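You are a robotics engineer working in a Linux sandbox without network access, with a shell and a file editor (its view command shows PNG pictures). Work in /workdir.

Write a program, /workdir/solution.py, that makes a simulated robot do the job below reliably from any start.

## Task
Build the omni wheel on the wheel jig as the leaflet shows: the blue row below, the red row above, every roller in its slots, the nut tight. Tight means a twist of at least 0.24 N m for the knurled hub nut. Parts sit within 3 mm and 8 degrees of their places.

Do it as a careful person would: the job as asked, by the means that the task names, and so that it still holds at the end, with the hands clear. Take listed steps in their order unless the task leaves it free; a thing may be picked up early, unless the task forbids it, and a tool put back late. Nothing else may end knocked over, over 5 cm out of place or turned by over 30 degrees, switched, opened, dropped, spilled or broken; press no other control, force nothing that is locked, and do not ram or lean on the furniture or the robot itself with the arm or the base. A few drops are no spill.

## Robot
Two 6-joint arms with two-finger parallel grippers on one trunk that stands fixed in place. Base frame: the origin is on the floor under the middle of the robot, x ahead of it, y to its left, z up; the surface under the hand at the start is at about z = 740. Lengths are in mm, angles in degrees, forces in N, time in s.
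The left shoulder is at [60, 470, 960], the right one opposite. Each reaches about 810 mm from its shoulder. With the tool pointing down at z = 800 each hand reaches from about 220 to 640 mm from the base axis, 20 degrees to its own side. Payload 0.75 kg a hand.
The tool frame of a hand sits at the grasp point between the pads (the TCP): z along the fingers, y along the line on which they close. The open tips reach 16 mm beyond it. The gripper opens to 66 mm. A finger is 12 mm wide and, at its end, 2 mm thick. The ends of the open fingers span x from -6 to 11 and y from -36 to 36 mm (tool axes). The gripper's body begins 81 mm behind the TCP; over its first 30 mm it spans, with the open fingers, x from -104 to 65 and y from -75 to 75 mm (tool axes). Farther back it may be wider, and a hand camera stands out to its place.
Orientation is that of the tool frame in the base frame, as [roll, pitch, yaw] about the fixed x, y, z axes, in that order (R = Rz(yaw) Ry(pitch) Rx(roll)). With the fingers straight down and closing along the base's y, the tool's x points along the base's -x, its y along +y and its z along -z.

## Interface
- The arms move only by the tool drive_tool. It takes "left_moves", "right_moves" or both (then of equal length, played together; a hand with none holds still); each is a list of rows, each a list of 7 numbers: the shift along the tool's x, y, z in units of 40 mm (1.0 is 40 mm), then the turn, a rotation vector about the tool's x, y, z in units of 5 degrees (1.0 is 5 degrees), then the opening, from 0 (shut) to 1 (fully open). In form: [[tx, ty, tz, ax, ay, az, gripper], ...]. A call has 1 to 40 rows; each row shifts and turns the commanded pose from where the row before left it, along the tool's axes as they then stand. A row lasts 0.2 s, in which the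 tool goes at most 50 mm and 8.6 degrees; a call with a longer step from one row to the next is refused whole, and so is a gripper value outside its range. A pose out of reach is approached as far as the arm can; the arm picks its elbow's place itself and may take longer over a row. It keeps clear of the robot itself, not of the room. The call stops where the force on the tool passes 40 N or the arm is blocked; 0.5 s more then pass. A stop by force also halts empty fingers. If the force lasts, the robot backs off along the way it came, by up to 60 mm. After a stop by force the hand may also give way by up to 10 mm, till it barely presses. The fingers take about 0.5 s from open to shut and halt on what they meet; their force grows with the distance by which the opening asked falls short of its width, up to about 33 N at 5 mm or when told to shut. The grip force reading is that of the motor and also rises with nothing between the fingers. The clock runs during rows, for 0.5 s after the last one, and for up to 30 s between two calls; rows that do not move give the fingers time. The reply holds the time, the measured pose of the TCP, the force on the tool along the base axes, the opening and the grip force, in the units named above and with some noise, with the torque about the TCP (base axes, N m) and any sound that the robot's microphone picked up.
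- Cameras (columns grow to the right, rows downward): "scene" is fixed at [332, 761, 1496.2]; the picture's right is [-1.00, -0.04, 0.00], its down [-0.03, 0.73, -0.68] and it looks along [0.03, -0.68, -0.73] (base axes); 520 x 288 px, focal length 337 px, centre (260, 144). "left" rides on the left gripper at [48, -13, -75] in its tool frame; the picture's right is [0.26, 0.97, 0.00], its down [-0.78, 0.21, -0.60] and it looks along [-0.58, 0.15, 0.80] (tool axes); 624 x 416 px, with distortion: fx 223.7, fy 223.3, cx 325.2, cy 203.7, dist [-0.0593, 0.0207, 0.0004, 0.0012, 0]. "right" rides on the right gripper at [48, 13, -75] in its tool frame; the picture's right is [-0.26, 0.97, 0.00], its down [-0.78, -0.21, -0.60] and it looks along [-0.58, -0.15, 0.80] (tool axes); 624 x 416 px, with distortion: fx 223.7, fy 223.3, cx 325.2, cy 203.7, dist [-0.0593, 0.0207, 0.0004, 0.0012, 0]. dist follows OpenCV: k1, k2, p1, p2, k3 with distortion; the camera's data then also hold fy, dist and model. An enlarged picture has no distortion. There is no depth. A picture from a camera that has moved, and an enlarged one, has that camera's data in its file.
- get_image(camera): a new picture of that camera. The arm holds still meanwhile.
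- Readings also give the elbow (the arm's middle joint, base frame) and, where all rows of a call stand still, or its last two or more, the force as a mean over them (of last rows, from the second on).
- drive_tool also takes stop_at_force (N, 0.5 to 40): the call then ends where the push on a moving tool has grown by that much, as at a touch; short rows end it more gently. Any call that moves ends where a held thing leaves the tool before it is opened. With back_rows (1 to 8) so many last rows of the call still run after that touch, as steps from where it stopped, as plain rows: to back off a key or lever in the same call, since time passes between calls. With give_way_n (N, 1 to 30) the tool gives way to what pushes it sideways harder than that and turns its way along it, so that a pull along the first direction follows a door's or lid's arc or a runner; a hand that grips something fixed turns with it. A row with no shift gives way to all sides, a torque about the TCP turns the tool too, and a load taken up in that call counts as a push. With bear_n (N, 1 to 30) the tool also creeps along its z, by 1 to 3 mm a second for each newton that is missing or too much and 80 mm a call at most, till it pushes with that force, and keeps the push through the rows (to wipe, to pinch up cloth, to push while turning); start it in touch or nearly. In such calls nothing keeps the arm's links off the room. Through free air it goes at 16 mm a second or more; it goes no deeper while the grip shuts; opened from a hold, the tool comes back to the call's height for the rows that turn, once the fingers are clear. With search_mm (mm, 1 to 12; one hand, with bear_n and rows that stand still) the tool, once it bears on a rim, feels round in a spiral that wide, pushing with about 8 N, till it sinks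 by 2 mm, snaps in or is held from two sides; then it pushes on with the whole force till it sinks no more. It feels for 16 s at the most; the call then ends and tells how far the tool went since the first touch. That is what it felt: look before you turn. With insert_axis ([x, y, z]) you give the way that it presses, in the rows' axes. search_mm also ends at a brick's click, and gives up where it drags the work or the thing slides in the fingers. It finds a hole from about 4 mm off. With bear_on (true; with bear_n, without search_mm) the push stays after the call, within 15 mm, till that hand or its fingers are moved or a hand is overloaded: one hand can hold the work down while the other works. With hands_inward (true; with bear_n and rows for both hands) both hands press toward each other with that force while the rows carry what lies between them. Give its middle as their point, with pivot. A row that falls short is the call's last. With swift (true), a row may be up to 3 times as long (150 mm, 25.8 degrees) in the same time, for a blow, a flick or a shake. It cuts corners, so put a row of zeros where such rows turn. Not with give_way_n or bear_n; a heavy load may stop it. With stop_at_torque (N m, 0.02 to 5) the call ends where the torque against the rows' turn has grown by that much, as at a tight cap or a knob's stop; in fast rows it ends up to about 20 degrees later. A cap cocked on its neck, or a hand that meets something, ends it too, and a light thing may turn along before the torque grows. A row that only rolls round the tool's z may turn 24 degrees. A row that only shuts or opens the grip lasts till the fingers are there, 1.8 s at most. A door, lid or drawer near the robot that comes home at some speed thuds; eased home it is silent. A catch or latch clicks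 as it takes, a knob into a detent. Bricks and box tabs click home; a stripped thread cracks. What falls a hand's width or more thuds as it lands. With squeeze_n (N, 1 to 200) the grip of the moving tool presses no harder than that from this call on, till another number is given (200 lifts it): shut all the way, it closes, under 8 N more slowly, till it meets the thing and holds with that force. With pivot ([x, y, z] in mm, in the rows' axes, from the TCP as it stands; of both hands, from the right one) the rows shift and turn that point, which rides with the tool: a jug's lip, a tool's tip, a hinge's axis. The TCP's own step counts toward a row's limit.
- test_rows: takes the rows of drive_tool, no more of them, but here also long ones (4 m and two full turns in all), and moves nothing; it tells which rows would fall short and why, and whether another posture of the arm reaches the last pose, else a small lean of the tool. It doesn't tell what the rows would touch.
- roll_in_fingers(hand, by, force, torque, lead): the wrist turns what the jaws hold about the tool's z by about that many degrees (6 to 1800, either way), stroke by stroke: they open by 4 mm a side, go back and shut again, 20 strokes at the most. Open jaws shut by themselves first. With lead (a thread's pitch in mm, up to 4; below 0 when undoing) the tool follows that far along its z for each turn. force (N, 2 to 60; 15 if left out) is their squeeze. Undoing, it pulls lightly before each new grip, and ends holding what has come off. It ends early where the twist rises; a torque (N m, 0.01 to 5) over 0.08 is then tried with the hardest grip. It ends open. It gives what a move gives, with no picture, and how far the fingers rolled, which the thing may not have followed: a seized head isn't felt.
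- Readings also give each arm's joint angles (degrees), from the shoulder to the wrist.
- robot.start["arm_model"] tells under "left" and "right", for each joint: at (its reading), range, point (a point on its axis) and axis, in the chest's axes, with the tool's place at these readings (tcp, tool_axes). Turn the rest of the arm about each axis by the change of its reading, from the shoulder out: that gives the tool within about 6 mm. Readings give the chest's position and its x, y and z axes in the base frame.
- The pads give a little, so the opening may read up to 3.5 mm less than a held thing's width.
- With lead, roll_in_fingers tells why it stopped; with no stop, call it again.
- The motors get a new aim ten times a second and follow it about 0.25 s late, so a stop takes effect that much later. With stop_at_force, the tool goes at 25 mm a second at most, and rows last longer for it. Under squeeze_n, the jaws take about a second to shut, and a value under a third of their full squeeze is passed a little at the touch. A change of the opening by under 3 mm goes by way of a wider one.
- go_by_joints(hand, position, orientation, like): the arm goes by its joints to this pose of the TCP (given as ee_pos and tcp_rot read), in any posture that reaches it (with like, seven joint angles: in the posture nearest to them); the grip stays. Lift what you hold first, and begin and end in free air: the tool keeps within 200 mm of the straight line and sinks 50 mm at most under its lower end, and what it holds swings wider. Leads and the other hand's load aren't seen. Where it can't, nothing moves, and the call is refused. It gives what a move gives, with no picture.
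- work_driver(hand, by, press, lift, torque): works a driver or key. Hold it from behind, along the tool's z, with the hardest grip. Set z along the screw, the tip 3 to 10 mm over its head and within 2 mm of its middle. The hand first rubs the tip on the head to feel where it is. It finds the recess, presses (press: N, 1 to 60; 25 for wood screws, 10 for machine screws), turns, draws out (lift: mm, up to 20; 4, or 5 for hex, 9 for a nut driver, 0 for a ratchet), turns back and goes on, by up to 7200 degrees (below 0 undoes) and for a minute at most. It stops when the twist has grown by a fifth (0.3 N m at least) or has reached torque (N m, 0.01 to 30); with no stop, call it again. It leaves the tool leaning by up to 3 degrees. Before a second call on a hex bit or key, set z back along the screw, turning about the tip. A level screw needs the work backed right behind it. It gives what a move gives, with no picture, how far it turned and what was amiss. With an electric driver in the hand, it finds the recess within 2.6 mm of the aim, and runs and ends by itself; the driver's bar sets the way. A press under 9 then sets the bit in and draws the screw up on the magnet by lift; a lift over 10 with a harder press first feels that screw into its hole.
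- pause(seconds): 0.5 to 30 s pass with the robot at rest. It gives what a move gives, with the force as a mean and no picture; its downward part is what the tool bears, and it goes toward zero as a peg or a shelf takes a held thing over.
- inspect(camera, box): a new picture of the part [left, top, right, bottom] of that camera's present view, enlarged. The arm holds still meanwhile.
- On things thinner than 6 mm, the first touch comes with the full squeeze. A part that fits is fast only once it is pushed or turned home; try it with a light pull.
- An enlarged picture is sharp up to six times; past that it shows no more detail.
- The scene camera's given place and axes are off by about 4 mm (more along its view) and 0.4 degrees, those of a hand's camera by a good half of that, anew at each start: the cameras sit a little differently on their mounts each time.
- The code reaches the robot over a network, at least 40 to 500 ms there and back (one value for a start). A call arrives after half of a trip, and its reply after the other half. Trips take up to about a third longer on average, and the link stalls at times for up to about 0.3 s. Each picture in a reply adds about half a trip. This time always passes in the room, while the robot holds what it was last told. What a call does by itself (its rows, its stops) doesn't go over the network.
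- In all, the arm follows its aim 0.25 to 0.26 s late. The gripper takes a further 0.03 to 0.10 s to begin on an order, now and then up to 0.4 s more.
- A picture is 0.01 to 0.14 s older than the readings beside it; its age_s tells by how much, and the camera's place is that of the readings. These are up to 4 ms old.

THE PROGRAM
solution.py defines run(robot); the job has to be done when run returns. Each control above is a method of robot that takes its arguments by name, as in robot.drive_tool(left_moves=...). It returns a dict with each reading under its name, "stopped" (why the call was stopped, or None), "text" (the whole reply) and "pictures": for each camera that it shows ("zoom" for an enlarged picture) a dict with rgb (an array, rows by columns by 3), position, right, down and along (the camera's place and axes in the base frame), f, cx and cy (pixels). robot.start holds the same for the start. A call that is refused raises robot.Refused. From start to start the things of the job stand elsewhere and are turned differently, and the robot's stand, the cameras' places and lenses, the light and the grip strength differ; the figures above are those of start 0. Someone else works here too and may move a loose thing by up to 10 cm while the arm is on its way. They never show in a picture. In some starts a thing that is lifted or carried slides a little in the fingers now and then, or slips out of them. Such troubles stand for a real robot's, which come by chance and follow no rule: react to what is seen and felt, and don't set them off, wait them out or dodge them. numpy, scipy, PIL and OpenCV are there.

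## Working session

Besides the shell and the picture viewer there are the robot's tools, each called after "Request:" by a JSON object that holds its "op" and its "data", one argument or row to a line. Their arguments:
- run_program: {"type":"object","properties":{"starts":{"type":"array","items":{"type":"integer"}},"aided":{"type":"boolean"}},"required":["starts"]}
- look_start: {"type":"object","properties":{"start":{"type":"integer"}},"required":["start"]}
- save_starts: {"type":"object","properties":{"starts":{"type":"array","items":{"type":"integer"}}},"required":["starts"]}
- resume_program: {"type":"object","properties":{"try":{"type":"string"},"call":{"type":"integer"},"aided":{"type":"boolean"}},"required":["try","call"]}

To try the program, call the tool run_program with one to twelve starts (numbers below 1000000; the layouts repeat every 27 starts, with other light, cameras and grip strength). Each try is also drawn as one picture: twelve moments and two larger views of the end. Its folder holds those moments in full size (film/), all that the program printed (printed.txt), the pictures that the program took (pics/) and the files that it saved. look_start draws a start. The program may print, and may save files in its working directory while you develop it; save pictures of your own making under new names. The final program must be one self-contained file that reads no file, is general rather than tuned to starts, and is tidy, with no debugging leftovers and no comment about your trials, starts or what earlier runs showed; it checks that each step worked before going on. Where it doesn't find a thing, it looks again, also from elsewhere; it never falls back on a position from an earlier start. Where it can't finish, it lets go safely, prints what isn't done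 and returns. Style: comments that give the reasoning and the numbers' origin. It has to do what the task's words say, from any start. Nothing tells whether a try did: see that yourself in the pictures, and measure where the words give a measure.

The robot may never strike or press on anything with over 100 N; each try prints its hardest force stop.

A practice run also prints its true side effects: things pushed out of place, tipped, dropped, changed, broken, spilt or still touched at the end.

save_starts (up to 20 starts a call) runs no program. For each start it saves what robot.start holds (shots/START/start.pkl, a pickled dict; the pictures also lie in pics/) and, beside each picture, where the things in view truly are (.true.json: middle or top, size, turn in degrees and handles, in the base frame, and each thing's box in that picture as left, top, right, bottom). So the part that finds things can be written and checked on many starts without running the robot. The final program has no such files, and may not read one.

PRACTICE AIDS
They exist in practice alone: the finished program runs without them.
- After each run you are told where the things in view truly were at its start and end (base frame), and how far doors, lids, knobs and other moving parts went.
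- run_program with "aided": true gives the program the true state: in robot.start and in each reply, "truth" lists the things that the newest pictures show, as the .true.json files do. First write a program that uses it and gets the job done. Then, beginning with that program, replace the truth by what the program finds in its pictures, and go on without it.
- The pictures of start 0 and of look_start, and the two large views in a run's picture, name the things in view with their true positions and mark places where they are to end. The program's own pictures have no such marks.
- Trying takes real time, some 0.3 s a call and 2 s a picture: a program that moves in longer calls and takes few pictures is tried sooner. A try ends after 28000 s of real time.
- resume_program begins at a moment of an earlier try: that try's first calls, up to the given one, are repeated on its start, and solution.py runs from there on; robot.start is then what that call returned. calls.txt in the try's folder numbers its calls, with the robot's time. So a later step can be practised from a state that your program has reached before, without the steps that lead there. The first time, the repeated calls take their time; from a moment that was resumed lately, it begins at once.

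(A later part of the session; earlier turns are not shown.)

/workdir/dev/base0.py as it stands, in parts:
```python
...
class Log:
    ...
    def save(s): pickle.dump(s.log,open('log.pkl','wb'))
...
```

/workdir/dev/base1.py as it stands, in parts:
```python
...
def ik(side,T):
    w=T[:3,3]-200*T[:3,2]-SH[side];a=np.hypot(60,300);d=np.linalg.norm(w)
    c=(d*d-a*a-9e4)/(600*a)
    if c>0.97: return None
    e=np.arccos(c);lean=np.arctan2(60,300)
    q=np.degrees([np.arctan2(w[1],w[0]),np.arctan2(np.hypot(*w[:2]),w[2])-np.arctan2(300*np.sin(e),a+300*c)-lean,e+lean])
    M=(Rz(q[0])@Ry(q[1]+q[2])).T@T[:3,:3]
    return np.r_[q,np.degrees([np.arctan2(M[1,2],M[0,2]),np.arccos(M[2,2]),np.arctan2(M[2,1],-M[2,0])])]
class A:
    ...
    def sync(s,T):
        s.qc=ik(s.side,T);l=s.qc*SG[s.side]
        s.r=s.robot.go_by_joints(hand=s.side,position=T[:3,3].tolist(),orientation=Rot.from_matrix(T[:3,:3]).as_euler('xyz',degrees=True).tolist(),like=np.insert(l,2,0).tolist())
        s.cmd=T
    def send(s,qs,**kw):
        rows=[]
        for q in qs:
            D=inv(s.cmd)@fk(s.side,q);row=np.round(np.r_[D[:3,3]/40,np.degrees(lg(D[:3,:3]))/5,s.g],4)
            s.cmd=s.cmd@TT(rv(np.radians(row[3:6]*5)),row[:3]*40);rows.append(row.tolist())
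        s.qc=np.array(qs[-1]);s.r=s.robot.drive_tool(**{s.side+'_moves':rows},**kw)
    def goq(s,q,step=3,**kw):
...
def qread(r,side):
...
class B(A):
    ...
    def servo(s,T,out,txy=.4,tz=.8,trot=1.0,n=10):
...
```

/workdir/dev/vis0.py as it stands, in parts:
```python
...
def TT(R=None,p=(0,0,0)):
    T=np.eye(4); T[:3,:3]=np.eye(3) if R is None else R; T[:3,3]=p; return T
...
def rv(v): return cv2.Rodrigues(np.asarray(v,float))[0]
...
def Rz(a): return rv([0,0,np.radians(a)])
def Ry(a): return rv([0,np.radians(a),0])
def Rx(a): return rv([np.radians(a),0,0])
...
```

```bash
cd /workdir; python3 - <<'EOF'
import pickle,glob,numpy as np
out=pickle.load(open(sorted(glob.glob('runs/*/out.pkl'))[-1],'rb'))
def s(a): return ' '.join('%d'%round(v*10) for v in a)
for tag,o in out.items():
    P=np.array([x[0] for x in o])-[560,470,900];E=(np.array([x[1] for x in o])-[180,0,180]+180)%360-180
    print(tag)
    for nm,a in (('x',P[:,0]),('y',P[:,1]),('z',P[:,2]),('r',E[:,0]),('p',E[:,1]),('w',E[:,2])):
        if np.ptp(a)>0.25: print('  ',nm,s(a))
EOF
```

```text
rz
   x -14 -15 -16 -17 -17 -17 -20 -20 -20 -21 -22 -23 -22 -21 -21 -22 -22 -22 -22 -22 -21 -21 -21 -21 -21 -22 -23 -24 -25 -26 -27 -28 -29 -30 -30 -30
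   y 14 13 12 12 11 11 7 11 12 12 12 12 11 10 10 10 9 9 9 8 8 7 7 7 7 6 6 6 4 4 4 4 3 7 7 7
   z -37 -39 -48 -49 -50 -52 -59 -60 -62 -64 -66 -68 -69 -71 -69 -70 -72 -72 -73 -74 -74 -76 -77 -77 -77 -78 -79 -81 -81 -82 -83 -84 -85 -87 -87 -87
   p -5 -5 -6 -6 -7 -7 -8 -8 -8 -8 -8 -9 -8 -8 -8 -8 -8 -8 -8 -8 -8 -8 -8 -9 -9 -9 -9 -9 -9 -9 -10 -10 -10 -11 -11 -11
   w 0 0 0 0 0 0 -4 -5 -5 -5 -6 -6 -9 -11 -11 -11 -14 -14 -14 -17 -17 -17 -21 -22 -22 -26 -26 -26 -26 -30 -30 -30 -30 -33 -34 -34
ty
   x -37 -36 -37 -36 -36 -35 -34 -34 -33 -33 -32 -32 -32 -31 -31 -31 -30 -30 -31 -31 -31 -30 -30 -30 -29 -30 -30 -30 -30 -31 -31 -30 -30 -30 -29 -29
   y 6 5 8 8 8 11 11 11 12 12 12 12 21 25 25 25 25 26 26 26 31 31 31 45 46 46 47 47 47 48 62 63 63 63 66 66
   z -81 -81 -79 -79 -79 -79 -79 -79 -79 -79 -79 -79 -78 -79 -79 -79 -79 -79 -79 -79 -83 -83 -84 -83 -83 -84 -84 -85 -86 -86 -86 -86 -85 -85 -85 -85
   w -2 -2 -2 -2 -2 -1 -1 -1 -1 -1 -1 -1 0 1 1 1 1 1 1 1 0 1 1 1 1 1 1 1 1 1 1 1 1 1 1 1
rx
   x -28 -28 -29 -29 -30 -31 -31 -31 -31 -31 -28 -28 -28 -28 -28 -28 -28 -28 -28 -29 -29 -28 -29 -29 -29 -29 -32 -32 -32 -32 -32 -32 -30 -30 -30 -30
   y 9 9 8 8 8 -10 -10 -9 -9 -9 -3 -4 -4 -4 -4 -4 -7 -7 -4 -3 -3 -6 -6 -6 -6 -6 -10 -10 -10 -10 -9 -9 -2 -2 -2 -2
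   z -86 -86 -87 -87 -88 -90 -90 -91 -91 -91 -91 -91 -91 -92 -92 -92 -92 -93 -93 -93 -94 -93 -94 -94 -94 -95 -93 -94 -94 -94 -95 -95 -95 -95 -95 -95
   r 0 1 1 1 1 6 6 6 6 6 11 11 11 11 11 11 16 16 16 16 17 21 22 22 22 22 27 27 27 27 27 27 32 32 32 32
ry
   x -32 -32 -32 -32 -35 -34 -33 -32 -37 -36 -35 -34 -44 -43 -42 -41 -40 -39 -46 -41 -40 -39 -37 -45 -44 -43 -41 -40 -37 -36 -35 -33 -31 -30 -29 -29
   y 2 2 3 3 9 9 9 8 3 2 2 2 4 4 4 4 4 4 6 6 6 5 8 0 0 3 3 3 3 3 3 5 5 5 4 3
   z -98 -98 -98 -97 -81 -80 -80 -80 -72 -72 -71 -71 -68 -68 -67 -67 -67 -67 -65 -64 -63 -63 -64 -71 -71 -72 -72 -71 -73 -73 -73 -72 -71 -71 -71 -71
   p -15 -15 -15 -15 -16 -16 -16 -16 -20 -20 -20 -20 -25 -25 -25 -25 -25 -25 -30 -30 -30 -29 -29 -33 -33 -38 -38 -38 -38 -38 -38 -43 -43 -43 -43 -43
tx
   x -34 -34 -34 -34 -32 -32 -31 -30 -28 -27 -28 -27 -26 -23 -13 -12 -11 -7 -5 -4 -3 -2 -1 1 2 4 8 12 17 18 29 30 31 32 33 34 37 38 41 41 51 52 53 54 55 55 56 57 58 58
   y 4 4 4 3 1 1 1 1 1 0 2 2 2 2 2 2 2 1 1 1 1 1 1 1 3 3 1 2 3 3 3 3 3 3 3 3 1 1 1 1 1 1 1 1 1 1 1 -1 -1 -1
   z -178 -177 -175 -174 -173 -171 -169 -168 -166 -164 -161 -159 -156 -153 -138 -136 -135 -128 -127 -125 -123 -123 -120 -118 -116 -114 -108 -99 -91 -90 -77 -77 -76 -76 -75 -75 -69 -69 -69 -63 -68 -68 -68 -68 -68 -71 -71 -71 -71 -71
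   p -23 -23 -23 -23 -22 -22 -22 -21 -21 -21 -21 -20 -20 -20 -18 -18 -18 -17 -17 -17 -16 -16 -16 -16 -16 -15 -15 -14 -13 -13 -12 -12 -11 -11 -11 -11 -11 -11 -11 -11 -11 -11 -11 -11 -11 -12 -12 -11 -11 -11
tz
   x -39 -36 -37 -38 -38 -37 -37 -37 -38 -35 -35 -35 -34 -34 -34 -35 -34 -34 -29 -29 -28 -29 -29 -30 -30 -30 -29 -30 -31 -31 -31 -31 -26 -27 -28 -29 -29 -30 -31 -31 -31 -32 -24 -25 -26 -26 -26 -27 -23 -24
   y 0 1 1 1 1 3 3 3 3 3 3 3 0 0 0 0 0 0 0 0 3 3 3 3 3 3 3 3 3 3 3 3 3 3 3 2 2 2 2 2 2 2 2 2 2 2 2 2 2 2
   z -180 -179 -178 -177 -175 -174 -173 -172 -171 -170 -169 -169 -167 -166 -166 -165 -164 -164 -164 -163 -168 -169 -169 -169 -168 -168 -168 -168 -169 -169 -169 -168 -168 -169 -170 -170 -171 -171 -172 -172 -173 -173 -175 -176 -177 -177 -178 -178 -179 -180
   p -24 -22 -22 -22 -22 -22 -22 -22 -22 -20 -20 -20 -20 -20 -19 -19 -19 -19 -17 -17 -16 -16 -16 -16 -16 -16 -16 -16 -16 -16 -16 -16 -14 -14 -14 -15 -15 -15 -15 -15 -15 -15 -13 -13 -13 -13 -13 -13 -12 -12
```

```bash
cd /workdir
cat > solution.py <<'EOF'
import sys; sys.path.insert(0,'/workdir/dev')
from base1 import *
class C(B):
    def step(s,qs,**kw):
        q=qs[-1];w=np.array([0,0,0,0,0,1.2])
        B.step(s,list(qs[:-1])+[q+w,q],**kw)
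def run(robot):
    robot=Log(robot)
    L=C(robot,'left');R=B(robot,'right');out=[]
    R.sync(TT(Ry(180),[330,-450,1000]))
    L.sync(TT(Rz(-40)@Ry(160),[450,150,930]))
    rng=np.random.default_rng(0)
    for i in range(20):
        while True:
            T=TT(Rz(-40)@Rx(rng.uniform(-20,20))@Ry(180-rng.uniform(0,35))@Rz(rng.uniform(-90,90)),[rng.uniform(400,560),rng.uniform(0,200),850])
            if ik('left',T) is not None and ik('left',TT(None,[0,0,40])@T) is not None and ik('left',T)[4]>25: break
        q=ik('left',TT(None,[0,0,40])@T)+L.qc-L.q()-L.u
        n=int(np.ceil(max(np.abs(q-L.qc)[:3].sum()/4,np.abs(q-L.qc).sum()/8,1)));L.step(np.linspace(L.qc,q,n+1)[1:].tolist()+[q])
        for dz,t in((12,1.0),(0,.4)):
            o=[];L.servo(TT(None,[0,0,dz])@T,o,t,2*t);out.append(o)
    pickle.dump(out,open('out.pkl','wb'))
    robot.save()
EOF
cat > /tmp/b.py <<'EOF'
import pickle,glob,sys
sys.path.insert(0,'dev')
from base1 import *
np.set_printoptions(precision=2,suppress=True,linewidth=190,floatmode='fixed',sign=' ')
f=sorted(glob.glob('runs/*/out.pkl'))[-1]
out=pickle.load(open(f,'rb'))
for a,b in zip(out[::2],out[1::2]):
    print(' | '.join(' '.join('%.1f/%.1f'%(np.hypot(*e[:2]),e[2]) for e in o[1:]) for o in (a,b)))
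log=pickle.load(open(f.replace('out','log'),'rb'));rec=[]
for n,kw,r in log:
    if n=='go_by_joints' and kw['hand']=='left': T=TT(Rot.from_euler('xyz',kw['orientation'],degrees=True).as_matrix(),kw['position'])
    if n=='drive_tool' and 'left_moves' in kw:
        for row in np.array(kw['left_moves']): T=T@TT(rv(np.radians(row[3:6]*5)),row[:3]*40)
        rec.append((ik('left',T),qread(r,'left')))
qc,q=np.array(rec).transpose(1,0,2);pickle.dump((qc,q),open('/tmp/qq.pkl','wb'))
dq=np.diff(q,axis=0);d=(qc-q)[1:];small=np.abs(dq).max(1)<8
for j in range(6):
    print(j,*[np.percentile(d[small&(s*dq[:,j]>0.12),j],[10,25,50,75,90]) for s in (1,-1)])
EOF
```

```text
(no output)
```

Request:
{"op": "run_program", "data": {
  "starts": [1]
}}

```text
start 1: the program ran to its end; ended at 377 s after 234 calls; force stops 0; side effects: none; picture: runs/010_start1/film.png
truly, at the start (base frame, mm): hexagon hub middle [289.0, 6.0, 776.0], turned -33.0 degrees; blue slotted disc middle [419.0, 289.0, 758.0], turned -82.0 degrees; blue cover disc middle [445.0, 470.0, 754.0], turned -84.0 degrees; rubber roller middle [299.0, 230.0, 751.0], turned 46.0 degrees; rubber roller middle [473.0, -194.0, 751.0], turned -96.0 degrees; rubber roller middle [620.0, -73.0, 751.0], turned 111.0 degrees; rubber roller middle [440.0, 196.0, 751.0], turned -47.0 degrees; rubber roller middle [608.0, 158.0, 751.0], turned 44.0 degrees; rubber roller middle [654.0, -238.0, 751.0], turned -8.0 degrees; red slotted disc middle [545.0, 289.0, 758.0], turned -71.0 degrees; red cover disc middle [612.0, 479.0, 748.0], turned 131.0 degrees; rubber roller middle [516.0, 8.0, 759.0], turned -90.0 degrees; rubber roller middle [407.0, 39.0, 759.0], turned -179.0 degrees; rubber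 roller middle [492.0, 99.0, 761.0], turned 109.0 degrees; rubber roller middle [612.0, 91.0, 751.0], turned -126.0 degrees; rubber roller middle [543.0, 181.0, 761.0], turned 76.0 degrees
truly, at the end (base frame, mm): hexagon hub middle [289.0, 6.0, 776.0], turned -33.0 degrees; blue slotted disc middle [419.0, 289.0, 758.0], turned -82.0 degrees; blue cover disc middle [445.0, 470.0, 754.0], turned -84.0 degrees; rubber roller middle [299.0, 230.0, 751.0], turned 46.0 degrees; rubber roller middle [473.0, -194.0, 751.0], turned -96.0 degrees; rubber roller middle [620.0, -73.0, 751.0], turned 111.0 degrees; rubber roller middle [440.0, 196.0, 751.0], turned -47.0 degrees; rubber roller middle [608.0, 158.0, 751.0], turned 44.0 degrees; red slotted disc middle [545.0, 289.0, 758.0], turned -71.0 degrees; red cover disc middle [612.0, 479.0, 748.0], turned 131.0 degrees; rubber roller middle [516.0, 8.0, 759.0], turned -90.0 degrees; rubber roller middle [407.0, 39.0, 759.0], turned -179.0 degrees; rubber roller middle [492.0, 99.0, 761.0], turned 109.0 degrees; rubber roller middle [612.0, 91.0, 751.0], turned -126.0 degrees; rubber roller middle [543.0, 181.0, 761.0], turned 76.0 degrees; rubber roller middle [353.0, 6.0, 751.0], turned 136.0 degrees
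```

```bash
cd /workdir; python3 /tmp/b.py
```

```text
0.1/-2.8 0.6/0.6 | 2.4/-0.8 2.0/1.1 0.8/0.9 2.5/1.3 1.1/0.8 1.7/-0.5 1.7/-0.4 1.5/-1.1 0.6/-0.1 1.8/0.9
3.0/-1.5 0.2/1.0 | 1.6/-1.8 0.8/1.7 1.2/1.2 1.3/2.6 0.9/1.2 3.3/1.0 2.3/-2.0 1.6/-2.0 1.2/-1.7 0.4/-1.5
0.9/-0.3 | 1.1/0.3 0.7/0.8 1.0/-0.2 1.2/-0.1 0.8/-0.8 0.2/-0.5
0.5/-5.7 0.3/-0.8 | 0.2/0.0
2.6/2.5 0.8/1.3 | 0.8/-1.5 1.0/1.2 1.7/-2.1 1.2/-1.3 1.4/0.9 1.4/1.0 0.7/1.3 0.2/-0.1
0.4/-3.7 0.5/0.1 | 1.2/-2.3 1.4/-2.1 2.4/2.2 2.4/-1.1 1.9/-0.0 1.2/0.5 0.1/-0.4
2.4/1.6 1.2/1.4 1.3/4.5 0.6/-0.5 | 0.8/-1.2 0.9/-0.4 1.3/1.1 2.2/-6.5 0.7/-0.4 1.3/2.3 1.4/-0.8 1.7/-0.7 1.6/-3.2 1.7/3.6
0.9/-3.3 0.2/-1.4 | 1.7/-1.8 0.7/1.5 1.1/-1.4 1.7/-1.6 1.0/-1.0 0.5/0.5 0.7/2.1 2.4/6.0 0.8/-0.2 0.9/-0.6
0.9/-4.1 0.7/0.4 | 1.2/0.0 1.4/0.8 1.0/1.7 0.8/1.5 1.9/-0.1 0.2/0.1
2.6/1.4 2.0/2.1 1.8/-1.3 1.1/0.0 0.7/-0.2 | 1.1/0.6 1.0/2.1 1.6/2.4 1.3/2.4 0.5/-0.0 0.8/0.1 1.8/-0.2 1.5/-0.6 1.4/0.9 0.6/-1.0
2.8/0.7 0.6/1.5 | 3.7/2.1 2.5/-0.0 0.9/-0.0 0.7/1.5 1.4/-0.9 1.2/-2.0 0.6/-2.4 0.3/1.8 0.7/2.2 2.3/3.9
4.2/2.3 2.2/-2.7 1.0/0.1 1.7/-0.1 0.9/1.1 | 1.1/-1.0 1.9/1.2 0.6/1.0 0.2/0.5
0.8/-0.6 | 0.3/0.1
2.5/-7.8 2.0/2.1 0.7/0.9 | 1.1/-1.0 1.1/0.6 1.0/-1.4 0.8/0.3 1.0/3.2 1.7/4.6 0.9/0.3 0.7/-0.2 0.7/-0.0 1.8/-1.7
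2.1/1.1 0.6/2.1 2.3/3.1 1.5/2.0 2.1/-2.1 0.9/-0.9 | 1.9/2.9 1.8/-2.8 1.6/-2.1 0.8/1.3 0.6/1.2 2.6/1.9 0.5/-0.7 1.5/-1.2 1.6/-0.1 0.7/-0.7
1.0/-0.5 1.1/-1.4 0.7/-2.4 0.1/1.2 | 1.2/-1.3 1.7/0.3 2.1/0.5 0.3/-1.1 1.6/-2.0 1.7/-1.7 0.8/0.3 2.6/-0.5 1.3/1.6 2.0/3.9
1.2/-4.2 1.1/1.5 1.8/2.8 0.6/1.4 | 0.8/-5.4 1.4/-0.3 0.1/0.3
1.8/1.5 1.2/2.7 1.4/-1.2 0.4/-0.6 | 1.7/0.5 0.3/1.6 1.1/-1.7 1.8/-1.5 0.5/-0.4 1.0/0.3 0.6/0.1 0.8/0.9 1.9/0.3 1.1/0.6
0.5/-4.4 1.5/1.4 1.6/1.3 0.2/1.6 | 0.9/-4.1 0.8/-0.5 2.0/1.3 3.3/-1.6 1.7/-0.5 0.9/-0.3 1.2/0.0 2.1/-1.2 1.9/-0.3 0.9/1.3
1.1/0.2 1.7/2.3 1.4/2.4 2.2/1.1 1.6/-1.2 0.4/-1.5 | 0.7/-1.1 0.7/0.3 0.3/0.3
0 [-0.04  0.01  0.03  0.07  0.10] [-0.13 -0.10 -0.09 -0.05 -0.01]
1 [-0.83 -0.68 -0.54 -0.37 -0.27] [-2.28 -2.09 -1.87 -1.50 -0.75]
2 [-0.38 -0.28 -0.13  0.07  0.29] [-0.92 -0.60 -0.35 -0.17  0.11]
3 [-0.20 -0.11 -0.03  0.08  0.20] [-0.39 -0.24 -0.10 -0.00  0.14]
4 [-0.48 -0.28 -0.15 -0.05  0.08] [-0.54 -0.39 -0.21 -0.06  0.06]
5 [-0.43 -0.36 -0.21 -0.08  0.05] [-0.49 -0.29 -0.18 -0.02  0.08]
```

```bash
cd /workdir && ls && wc -l dev/*.py && cat dev/base0.py dev/base1.py
```

```text
dev
mont.py
pics
runs
shots
solution.py
start0
   79 dev/base0.py
   74 dev/base1.py
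   33 dev/cal1.py
   39 dev/cal2.py
   38 dev/cal3.py
  119 dev/vis0.py
  382 total
import numpy as np, pickle, time, os
from scipy.spatial.transform import Rotation as Rot
def pose_of(r,side):
    return np.array(r[side+'_ee_pos'],float), Rot.from_euler('xyz',r[side+'_tcp_rot'],degrees=True).as_matrix()
DOWN=np.diag([-1.,1,-1])
def Rz(a): return Rot.from_euler('z',a,degrees=True).as_matrix()
def Ry(a): return Rot.from_euler('y',a,degrees=True).as_matrix()
def Rx(a): return Rot.from_euler('x',a,degrees=True).as_matrix()
class Arm:
    def __init__(s,robot,side):
        s.robot=robot;s.side=side;s.r=robot.start
        s.cp,s.cR=pose_of(robot.start,side); s.g=1.0
    def rows(s,p,R,step=30,turn=6,g=None):
        if g is not None: s.g=g
        rv=Rot.from_matrix(s.cR.T@R).as_rotvec(degrees=True)
        n=int(max(1,np.ceil(np.linalg.norm(p-s.cp)/step),np.ceil(np.linalg.norm(rv)/turn)))
        out=[];Rk=s.cR
        for k in range(n):
            out.append([*map(float,Rk.T@(p-s.cp)/n/40),*map(float,rv/n/5),s.g])
            Rk=Rk@Rot.from_rotvec(rv/n,degrees=True).as_matrix()
        return out
    def go(s,p,R=None,step=30,turn=6,g=None,quiet=False,**kw):
        p=np.array(p,float); R=s.cR if R is None else R
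        t=time.time()
        rows=s.rows(p,R,step,turn,g)
        s.r=s.robot.drive_tool(**{s.side+'_moves':rows},**kw)
        s.cp,s.cR=p,R
        if not quiet: s.show('n=%d real %.2f'%(len(rows),time.time()-t))
        return s.r
    def show(s,tag=''):
        mp,mR=pose_of(s.r,s.side)
        print(s.side[0],'t%.1f'%s.r['time'],'cmd',np.round(s.cp,1),'err',np.round(mp-s.cp,1),'rot',np.round(Rot.from_matrix(mR@s.cR.T).as_rotvec(degrees=True),1),'F',s.r[s.side+'_wrist_force'],'T',s.r[s.side+'_ft_torque'],'q',s.r[s.side+'_joint angles'],s.r['stopped'],tag)
def TT(R=None,p=(0,0,0)):
    T=np.eye(4); T[:3,:3]=np.eye(3) if R is None else R; T[:3,3]=p; return T
class Kin:
    def __init__(s,start,side):
        m=start['arm_model'][side]; idx=[0,1,3,4,5,6]
        C=np.array(start['chest axes']).T; c=np.array([0,0,960.])
        s.at=np.radians(np.array(m['at'])[idx]); s.rng=np.radians(np.array(m['range'])[idx])
        s.pt=np.array(m['point'])[idx]@C.T+c; s.ax=np.array(m['axis'])[idx]@C.T; s.ax/=np.linalg.norm(s.ax,axis=1)[:,None]
        s.T0=TT(C@Rot.from_matrix(np.array(m['tool_axes']).T).as_matrix(),C@np.array(m['tcp'])+c)
    def fk(s,q,jac=False):
        T=np.eye(4);ax=[];pt=[]
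        Rs=Rot.from_rotvec(s.ax*(q-s.at)[:,None]).as_matrix()
        for i in range(6):
            ax.append(T[:3,:3]@s.ax[i]);pt.append(T[:3,:3]@s.pt[i]+T[:3,3])
            T=T@TT(Rs[i],s.pt[i]-Rs[i]@s.pt[i])
        T=T@s.T0
        if jac:
            ax=np.array(ax);pt=np.array(pt); s.lastax=ax; s.lastpt=pt
            return T,np.vstack([np.cross(ax,T[:3,3]-pt).T,ax.T])
        return T
    def ik(s,T,q=None):
        q=s.at.copy() if q is None else q.copy()
        for it in range(40):
            A,J=s.fk(q,True)
            e=np.r_[T[:3,3]-A[:3,3],Rot.from_matrix(T[:3,:3]@A[:3,:3].T).as_rotvec()]
            if np.abs(e[:3]).max()<1e-3 and np.abs(e[3:]).max()<1e-5:
                return q if np.all(q>s.rng[:,0]+.05) and np.all(q<s.rng[:,1]-.05) and q[2]>np.radians(25) else None
            d=np.linalg.lstsq(J,e,rcond=None)[0]; q+=d*min(1,0.3/np.abs(d).max())
        return None
def proj(p,X):
    import cv2
    R=np.array([p['right'],p['down'],p['along']]); c=(np.atleast_2d(X)-p['position'])@R.T
    K=np.array([[p['f'],0,p['cx']],[0,p.get('fy',p['f']),p['cy']],[0,0,1.]])
    return cv2.projectPoints(c,np.zeros(3),np.zeros(3),K,np.array(p.get('dist',np.zeros(5)),float))[0][:,0],c[:,2]
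class Log:
    def __init__(s,robot): s._r=robot; s.start=robot.start; s.Refused=robot.Refused; s.log=[('start',{},robot.start)]
    def __getattr__(s,n):
        def f(**kw):
            r=getattr(s._r,n)(**kw); s.log.append((n,kw,r)); return r
        return f
    def save(s): pickle.dump(s.log,open('log.pkl','wb'))
def zoom(robot,side,p,X,rad):
    uv,z=proj(p,X); h=max(35,rad*223.7/z[0]); u,v=uv[0]
    if z[0]<20 or not(0<u<624 and 0<v<416): return
    h=min(h,207)
    u=np.clip(u,1.5*h,624-1.5*h); v=np.clip(v,h,416-h)
    return robot.inspect(camera=side,box=[int(u-1.5*h),int(v-h),int(u+1.5*h),int(v+h)])
import sys; sys.path.insert(0,'/workdir/dev')
from vis0 import *
from base0 import Log,pose_of,zoom
import pickle,time
SH={'left':np.array([60,470,960.]),'right':np.array([60,-470,960.])}
SG={'left':np.array([-1,1,1,-1,1,-1.]),'right':np.ones(6)}
def chain(side,q):
    T=TT(None,SH[side]);out=[]
    for R,p,a in zip((Rz,Ry,Ry,Rz,Ry,Rz),([0,0,0],[0,0,0],[60,0,300],[0,0,300],[0,0,0],[0,0,200]),q):
        T=T@TT(R(a),p);out.append(T)
    return out
def fk(side,q): return chain(side,q)[-1]
def ik(side,T):
    w=T[:3,3]-200*T[:3,2]-SH[side];a=np.hypot(60,300);d=np.linalg.norm(w)
    c=(d*d-a*a-9e4)/(600*a)
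    if c>0.97: return None
    e=np.arccos(c);lean=np.arctan2(60,300)
    q=np.degrees([np.arctan2(w[1],w[0]),np.arctan2(np.hypot(*w[:2]),w[2])-np.arctan2(300*np.sin(e),a+300*c)-lean,e+lean])
    M=(Rz(q[0])@Ry(q[1]+q[2])).T@T[:3,:3]
    return np.r_[q,np.degrees([np.arctan2(M[1,2],M[0,2]),np.arccos(M[2,2]),np.arctan2(M[2,1],-M[2,0])])]
class A:
    def __init__(s,robot,side): s.robot=robot;s.side=side;s.g=1.;s.r=robot.start
    def sync(s,T):
        s.qc=ik(s.side,T);l=s.qc*SG[s.side]
        s.r=s.robot.go_by_joints(hand=s.side,position=T[:3,3].tolist(),orientation=Rot.from_matrix(T[:3,:3]).as_euler('xyz',degrees=True).tolist(),like=np.insert(l,2,0).tolist())
        s.cmd=T
    def send(s,qs,**kw):
        rows=[]
        for q in qs:
            D=inv(s.cmd)@fk(s.side,q);row=np.round(np.r_[D[:3,3]/40,np.degrees(lg(D[:3,:3]))/5,s.g],4)
            s.cmd=s.cmd@TT(rv(np.radians(row[3:6]*5)),row[:3]*40);rows.append(row.tolist())
        s.qc=np.array(qs[-1]);s.r=s.robot.drive_tool(**{s.side+'_moves':rows},**kw)
    def goq(s,q,step=3,**kw):
        n=int(np.ceil(max(np.abs(q-s.qc)[:3].sum()/step,np.abs(q-s.qc).sum()/8,1)));s.send(np.linspace(s.qc,q,n+1)[1:],**kw)
    def q(s): return qread(s.r,s.side)
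def qread(r,side):
    p,R=pose_of(r,side);q0=np.delete(r[side+'_joint angles'],2)*SG[side];q=q0.copy()
    for it in range(2):
        C=chain(side,q);ax=np.array([c[:3,k] for c,k in zip(C,(2,1,1,2,1,2))])*np.pi/180;pt=np.array([c[:3,3] for c in C])
        Je=np.cross(ax,pt[2]-pt).T;Je[:,2:]=0
        J=np.vstack([np.cross(ax,pt[5]-pt).T/.07,ax.T/.0006,Je/.15,np.eye(6)/.04])
        e=np.r_[(p-pt[5])/.07,lg(R@C[5][:3,:3].T)/.0006,(r[side+'_elbow']-pt[2])/.15,(q0-q)/.04]
        q=q+np.linalg.lstsq(J,e,rcond=None)[0]
    return q
def jac(side,q,p=None):
    C=chain(side,q);ax=np.array([c[:3,k] for c,k in zip(C,(2,1,1,2,1,2))]);pt=np.array([c[:3,3] for c in C])
    return np.vstack([np.cross(ax*np.pi/180,(pt[5] if p is None else p)-pt).T,ax.T])
class B(A):
    u=np.zeros(6)
    def width(s,q):
        r=np.hypot(*(chain(s.side,q)[4][:2,3]-SH[s.side][:2]))
        return np.array([.2,1.4*r/550,.9,.35,.4,.35])*s.k
    k=0.85
    def step(s,qs,**kw):
        q0=s.q();c0=s.qc.copy();w=s.width(q0)/2;prev=c0;u=s.u.copy()
        for q in qs: u=np.clip(u+q-prev,-w,w);prev=q
        s.send(qs,**kw);q1=s.q();d=q1-q0
        if np.abs(d).max()<4:
            u=np.clip(s.u+(s.qc-c0)-d,-w,w);u=np.where(np.abs(d)>0.12,np.sign(d)*w,u)
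        s.u=u
    def servo(s,T,out,txy=.4,tz=.8,trot=1.0,n=10):
        for it in range(n+1):
            q=s.q();M=fk(s.side,q);e=np.r_[T[:3,3]-M[:3,3],np.degrees(lg(T[:3,:3]@M[:3,:3].T))];out.append(e)
            if (np.hypot(*e[:2])<txy and abs(e[2])<tz and np.linalg.norm(e[3:])<trot) or it==n: return
            J=jac(s.side,q);W=1/np.array([txy/2,txy/2,tz,trot,trot,trot]);w=s.width(q)/2;best=None
            for lock in ([],[1],[2],[1,2]):
                reg=np.full(6,.3);reg[lock]=1e4
                dq=np.linalg.lstsq(np.vstack([J*W[:,None],np.diag(reg)]),np.r_[e*W,np.zeros(6)],rcond=None)[0]
                slack=np.where(np.abs(dq)>0.03,np.sign(dq)*w-s.u,0)
                cost=np.sum(((J@dq-e)*W)**2)+0.5*np.abs(slack[1:3]).sum()
                if best is None or cost<best[0]: best=(cost,dq,slack)
            _,dq,slack=best
            m=int(np.ceil(np.linalg.norm(e[:3])/4))
            s.step([s.qc+slack+dq*(k+1)/m for k in range(m)])
```

```bash
cd /workdir && cat dev/vis0.py && cat solution.py && ls runs && cat mont.py
```

```text
import numpy as np, cv2
from scipy.spatial import ConvexHull
from scipy.spatial.transform import Rotation as Rot
cv2.setNumThreads(1)
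def TT(R=None,p=(0,0,0)):
    T=np.eye(4); T[:3,:3]=np.eye(3) if R is None else R; T[:3,3]=p; return T
def inv(T): return TT(T[:3,:3].T,-T[:3,:3].T@T[:3,3])
def ap(T,X): return np.asarray(X)@T[:3,:3].T+T[:3,3]
def rv(v): return cv2.Rodrigues(np.asarray(v,float))[0]
def lg(R): return cv2.Rodrigues(np.ascontiguousarray(R))[0][:,0]
def Rz(a): return rv([0,0,np.radians(a)])
def Ry(a): return rv([0,np.radians(a),0])
def Rx(a): return rv([np.radians(a),0,0])
class View:
    def __init__(s,p):
        s.rgb=p['rgb']; s.f=p['f']; s.c=np.array([p['cx'],p['cy']])-0.5
        if 'dist' in p:
            K=np.array([[p['f'],0,p['cx']-.5],[0,p['fy'],p['cy']-.5],[0,0,1]]);K2=K.copy();K2[1,1]=p['f']
            s.rgb=cv2.undistort(s.rgb,K,np.array(p['dist']),None,K2)
        s.T=TT(Rot.from_matrix(np.array([p['right'],p['down'],p['along']]).T).as_matrix(),p['position'])
    def px(s,X):
        c=ap(inv(s.T),X); return c[...,:2]/c[...,2:]*s.f+s.c
    def rays(s,uv):
        d=(np.asarray(uv,float)-s.c)/s.f
        return np.concatenate([d,np.ones_like(d[...,:1])],-1)@s.T[:3,:3].T
    def on_plane(s,uv,z):
        d=s.rays(uv); return s.T[:3,3]+d*((z-s.T[2,3])/d[...,2:])
class Shape:
    def __init__(s,solids):
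        planes=[];s.first=[];E=[]
        for V in solids:
            V=np.asarray(V,float);H=ConvexHull(V)
            s.first.append(len(planes)); planes+=list(np.unique(np.round(H.equations,4),axis=0))
            for i,nb in enumerate(H.neighbors):
                for k,j in enumerate(nb):
                    if i<j and H.equations[i,:3]@H.equations[j,:3]<0.99999:
                        a,b=np.delete(H.simplices[i],k); E.append([V[a],V[b],H.equations[i,:3],H.equations[j,:3]])
        s.planes=np.array(planes);s.E=np.array(E)
    def hit(s,o,D):
        den=D@s.planes[:,:3].T; num=-(s.planes[:,:3]@o+s.planes[:,3])
        t=num/np.where(np.abs(den)<1e-9,1e-9,den)
        tin=np.maximum.reduceat(np.where(den<0,t,-np.inf),s.first,axis=1)
        tout=np.minimum.reduceat(np.where(den>=0,t,np.inf),s.first,axis=1)
        return np.where((tin<tout)&(tout>0),tin,np.inf).min(1)
    def edges(s,o,step=1.5):
        a,b,n1,n2=s.E.transpose(1,0,2)
        f1=((o-a)*n1).sum(1)>0;f2=((o-a)*n2).sum(1)>0
        sil=f1!=f2; use=sil|(f1&f2&((n1*n2).sum(1)<0.8))
        a,b,n,sil=a[use],b[use],(n1+n2)[use],sil[use]
        L=np.linalg.norm(b-a,axis=1);cum=np.cumsum(L)
        at=np.arange(step/2,cum[-1],step);i=np.searchsorted(cum,at)
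        P=b[i]-(b-a)[i]*((cum[i]-at)/L[i])[:,None]
        N=np.cross((b-a)[i],P-o);N/=np.linalg.norm(N,axis=1)[:,None];N*=np.sign((N*n[i]).sum(1)+1e-9)[:,None]
        nn=n[i]/np.linalg.norm(n[i],axis=1)[:,None]
        t=s.hit(o,P+0.15*np.where(sil[i,None],N,nn)-o)
        ok=t>1
        return P[ok],N[ok],np.isinf(t[ok])&sil[i][ok]
def ring(r,z,n=24,a0=0):
    a=np.radians(a0)+np.arange(n)*2*np.pi/n
    return np.c_[r*np.cos(a),r*np.sin(a),np.full(n,z)]
def hexa(ap_,z,a0=0): return ring(ap_/np.cos(np.pi/6),z,6,30+a0)
def disc_shape(R=48,a=27.0,w=13.65,h=10,boss=None):
    S=[np.r_[hexa(a,0),hexa(a,h)]]
    b=np.degrees(np.arcsin(w/R)); ang=np.radians(np.linspace(b,60-b,5))
    xy=np.r_[np.c_[R*np.cos(ang),R*np.sin(ang)],[[a-1,w]],[(Rz(60)@[a-1,-w,0])[:2]]]
    arm=np.r_[np.c_[xy,np.zeros(len(xy))],np.c_[xy,np.full(len(xy),h)]]
    S+=[arm@Rz(60*k).T for k in range(6)]
    if boss: S.append(np.r_[ring(boss[0],1,36),ring(boss[0],boss[1],36)])
    return Shape(S)
def sample(img,uv):
    return cv2.remap(img,uv[...,0].astype(np.float32),uv[...,1].astype(np.float32),cv2.INTER_LINEAR,borderMode=cv2.BORDER_REPLICATE)
def colour_map(rgb,kind):
    f=cv2.GaussianBlur(rgb.astype(np.float32),(0,0),0.8); r,g,b=f.transpose(2,0,1)
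    if kind=='blue': return np.clip(((b-r)/(b+r+20)-0.0)/0.25,0,1)
    return np.clip(((r-g)/(r+g+20)-0.18)/0.22,0,1)
def fit(shape,T,view,kind,sig,reach=(12,6,3,1.5,1,1),dbg=None):
    """returns pose, residual data"""
    m=colour_map(view.rgb,kind);T0=T.copy();W0=np.diag(1/np.asarray(sig,float)**2)
    col=cv2.GaussianBlur(view.rgb.astype(np.float32),(0,0),0.8)
    for rr in reach:
        o=ap(inv(T),view.T[:3,3]);P,N,outer=shape.edges(o,2.0);P,N=P[outer],N[outer]
        far=np.isinf(shape.hit(o,P+1.0*N-o));P,N=P[far],N[far]
        u=view.px(ap(T,P));n=view.px(ap(T,P+N))-u
        sc=np.median(np.linalg.norm(n,axis=1)); d=0.5/sc if rr<2 else 1/sc
        off=np.arange(-int(rr/d)-4,int(rr/d)+5)*d
        uv=u[:,None]+off[None,:,None]*n[:,None]
        prof=sample(m,uv)
        g=prof[:,:-8]-prof[:,8:]
        if rr<2:
            c=sample(col,uv);cg=np.linalg.norm(c[:,2:-6]-c[:,6:-2],axis=2)
            score=cg*np.clip(g-0.2,0,0.3)
        else: score=g*(1-0.4*np.abs(off[4:-4])/rr)+0.3*(prof[:,3:-5]-prof[:,5:-3])
        k=np.clip(score.argmax(1),1,score.shape[1]-2);I=np.arange(len(k))
        l,c0,r=score[I,k-1],score[I,k],score[I,k+1]
        e=off[4:-4][k]+d*np.clip(0.5*(l-r)/np.minimum(l+r-2*c0,-1e-6),-1,1)
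        ok=(g[I,k]>0.5)&(u>3).all(1)&(u<np.array(m.shape[::-1])-4).all(1)
        if ok.sum()<20: return None,None
        Q=u+e[:,None]*n
        tang=np.cross(N,P-o)@T[:3,:3].T
        tang=np.cross(N@T[:3,:3].T,ap(T,P)-view.T[:3,3])
        M=np.cross(view.rays(Q),tang);M/=np.linalg.norm(M,axis=1)[:,None]
        M*=np.sign((M*(N@T[:3,:3].T)).sum(1))[:,None]
        P_,M_=P[ok],M[ok]
        for it in range(5):
            X=ap(T,P_);res=((X-view.T[:3,3])*M_).sum(1)
            J=np.c_[M_,np.cross(X-T[:3,3],M_)]
            s=max(0.12,1.5*np.median(np.abs(res)));w=1/(1+(res/s)**2)**2/s**2/8
            dx=np.r_[T[:3,3]-T0[:3,3],lg(T[:3,:3]@T0[:3,:3].T)]
            x=-np.linalg.solve(J.T@(J*w[:,None])+W0,J.T@(w*res)+W0@dx)
            T=TT(rv(x[3:])@T[:3,:3],T[:3,3]+x[:3])
    return T,dict(P=P_,M=M_@view.T[:3,:3],res=res,share=(np.abs(res)<0.5).sum()/len(P),Q=Q[ok],N=N[ok])
def draw(view,items,name=None):
    im=np.ascontiguousarray(view.rgb.copy())
    for shape,T in items:
        P,N,outer=shape.edges(ap(inv(T),view.T[:3,3]),1.0)
        for (u,v),o in zip(view.px(ap(T,P)),outer):
            if 0<=u<im.shape[1]-1 and 0<=v<im.shape[0]-1: im[int(round(v)),int(round(u))]=(0,255,0) if o else (255,255,0)
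    if name: cv2.imwrite(name,im[...,::-1])
    return im
import sys; sys.path.insert(0,'/workdir/dev')
from base1 import *
class C(B):
    def step(s,qs,**kw):
        q=qs[-1];w=np.array([0,0,0,0,0,1.2])
        B.step(s,list(qs[:-1])+[q+w,q],**kw)
def run(robot):
    robot=Log(robot)
    L=C(robot,'left');R=B(robot,'right');out=[]
    R.sync(TT(Ry(180),[330,-450,1000]))
    L.sync(TT(Rz(-40)@Ry(160),[450,150,930]))
    rng=np.random.default_rng(0)
    for i in range(20):
        while True:
            T=TT(Rz(-40)@Rx(rng.uniform(-20,20))@Ry(180-rng.uniform(0,35))@Rz(rng.uniform(-90,90)),[rng.uniform(400,560),rng.uniform(0,200),850])
            if ik('left',T) is not None and ik('left',TT(None,[0,0,40])@T) is not None and ik('left',T)[4]>25: break
        q=ik('left',TT(None,[0,0,40])@T)+L.qc-L.q()-L.u
        n=int(np.ceil(max(np.abs(q-L.qc)[:3].sum()/4,np.abs(q-L.qc).sum()/8,1)));L.step(np.linspace(L.qc,q,n+1)[1:].tolist()+[q])
        for dz,t in((12,1.0),(0,.4)):
            o=[];L.servo(TT(None,[0,0,dz])@T,o,t,2*t);out.append(o)
    pickle.dump(out,open('out.pkl','wb'))
    robot.save()
002_start1
003_start1
004_start1
005_start1
005_start10
005_start2
006_start1
007_start1
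008_start1
009_start1
010_start1
import sys
from PIL import Image, ImageDraw
# usage: mont.py out cols scale files...
out=sys.argv[1]; cols=int(sys.argv[2]); sc=float(sys.argv[3]); fs=sys.argv[4:]
ims=[Image.open(f).convert('RGB') for f in fs]
ims=[i.resize((int(i.width*sc),int(i.height*sc)),Image.LANCZOS) for i in ims]
w=max(i.width for i in ims);h=max(i.height for i in ims)
rows=(len(ims)+cols-1)//cols
M=Image.new('RGB',(w*cols,h*rows))
for k,i in enumerate(ims):
    d=ImageDraw.Draw(i); t=fs[k].split('/')[-1]; d.rectangle([0,0,6*len(t)+4,12],fill=(0,0,0)); d.text((2,0),t,fill=(255,255,0))
    M.paste(i,((k%cols)*w,(k//cols)*h))
M.save(out)
```

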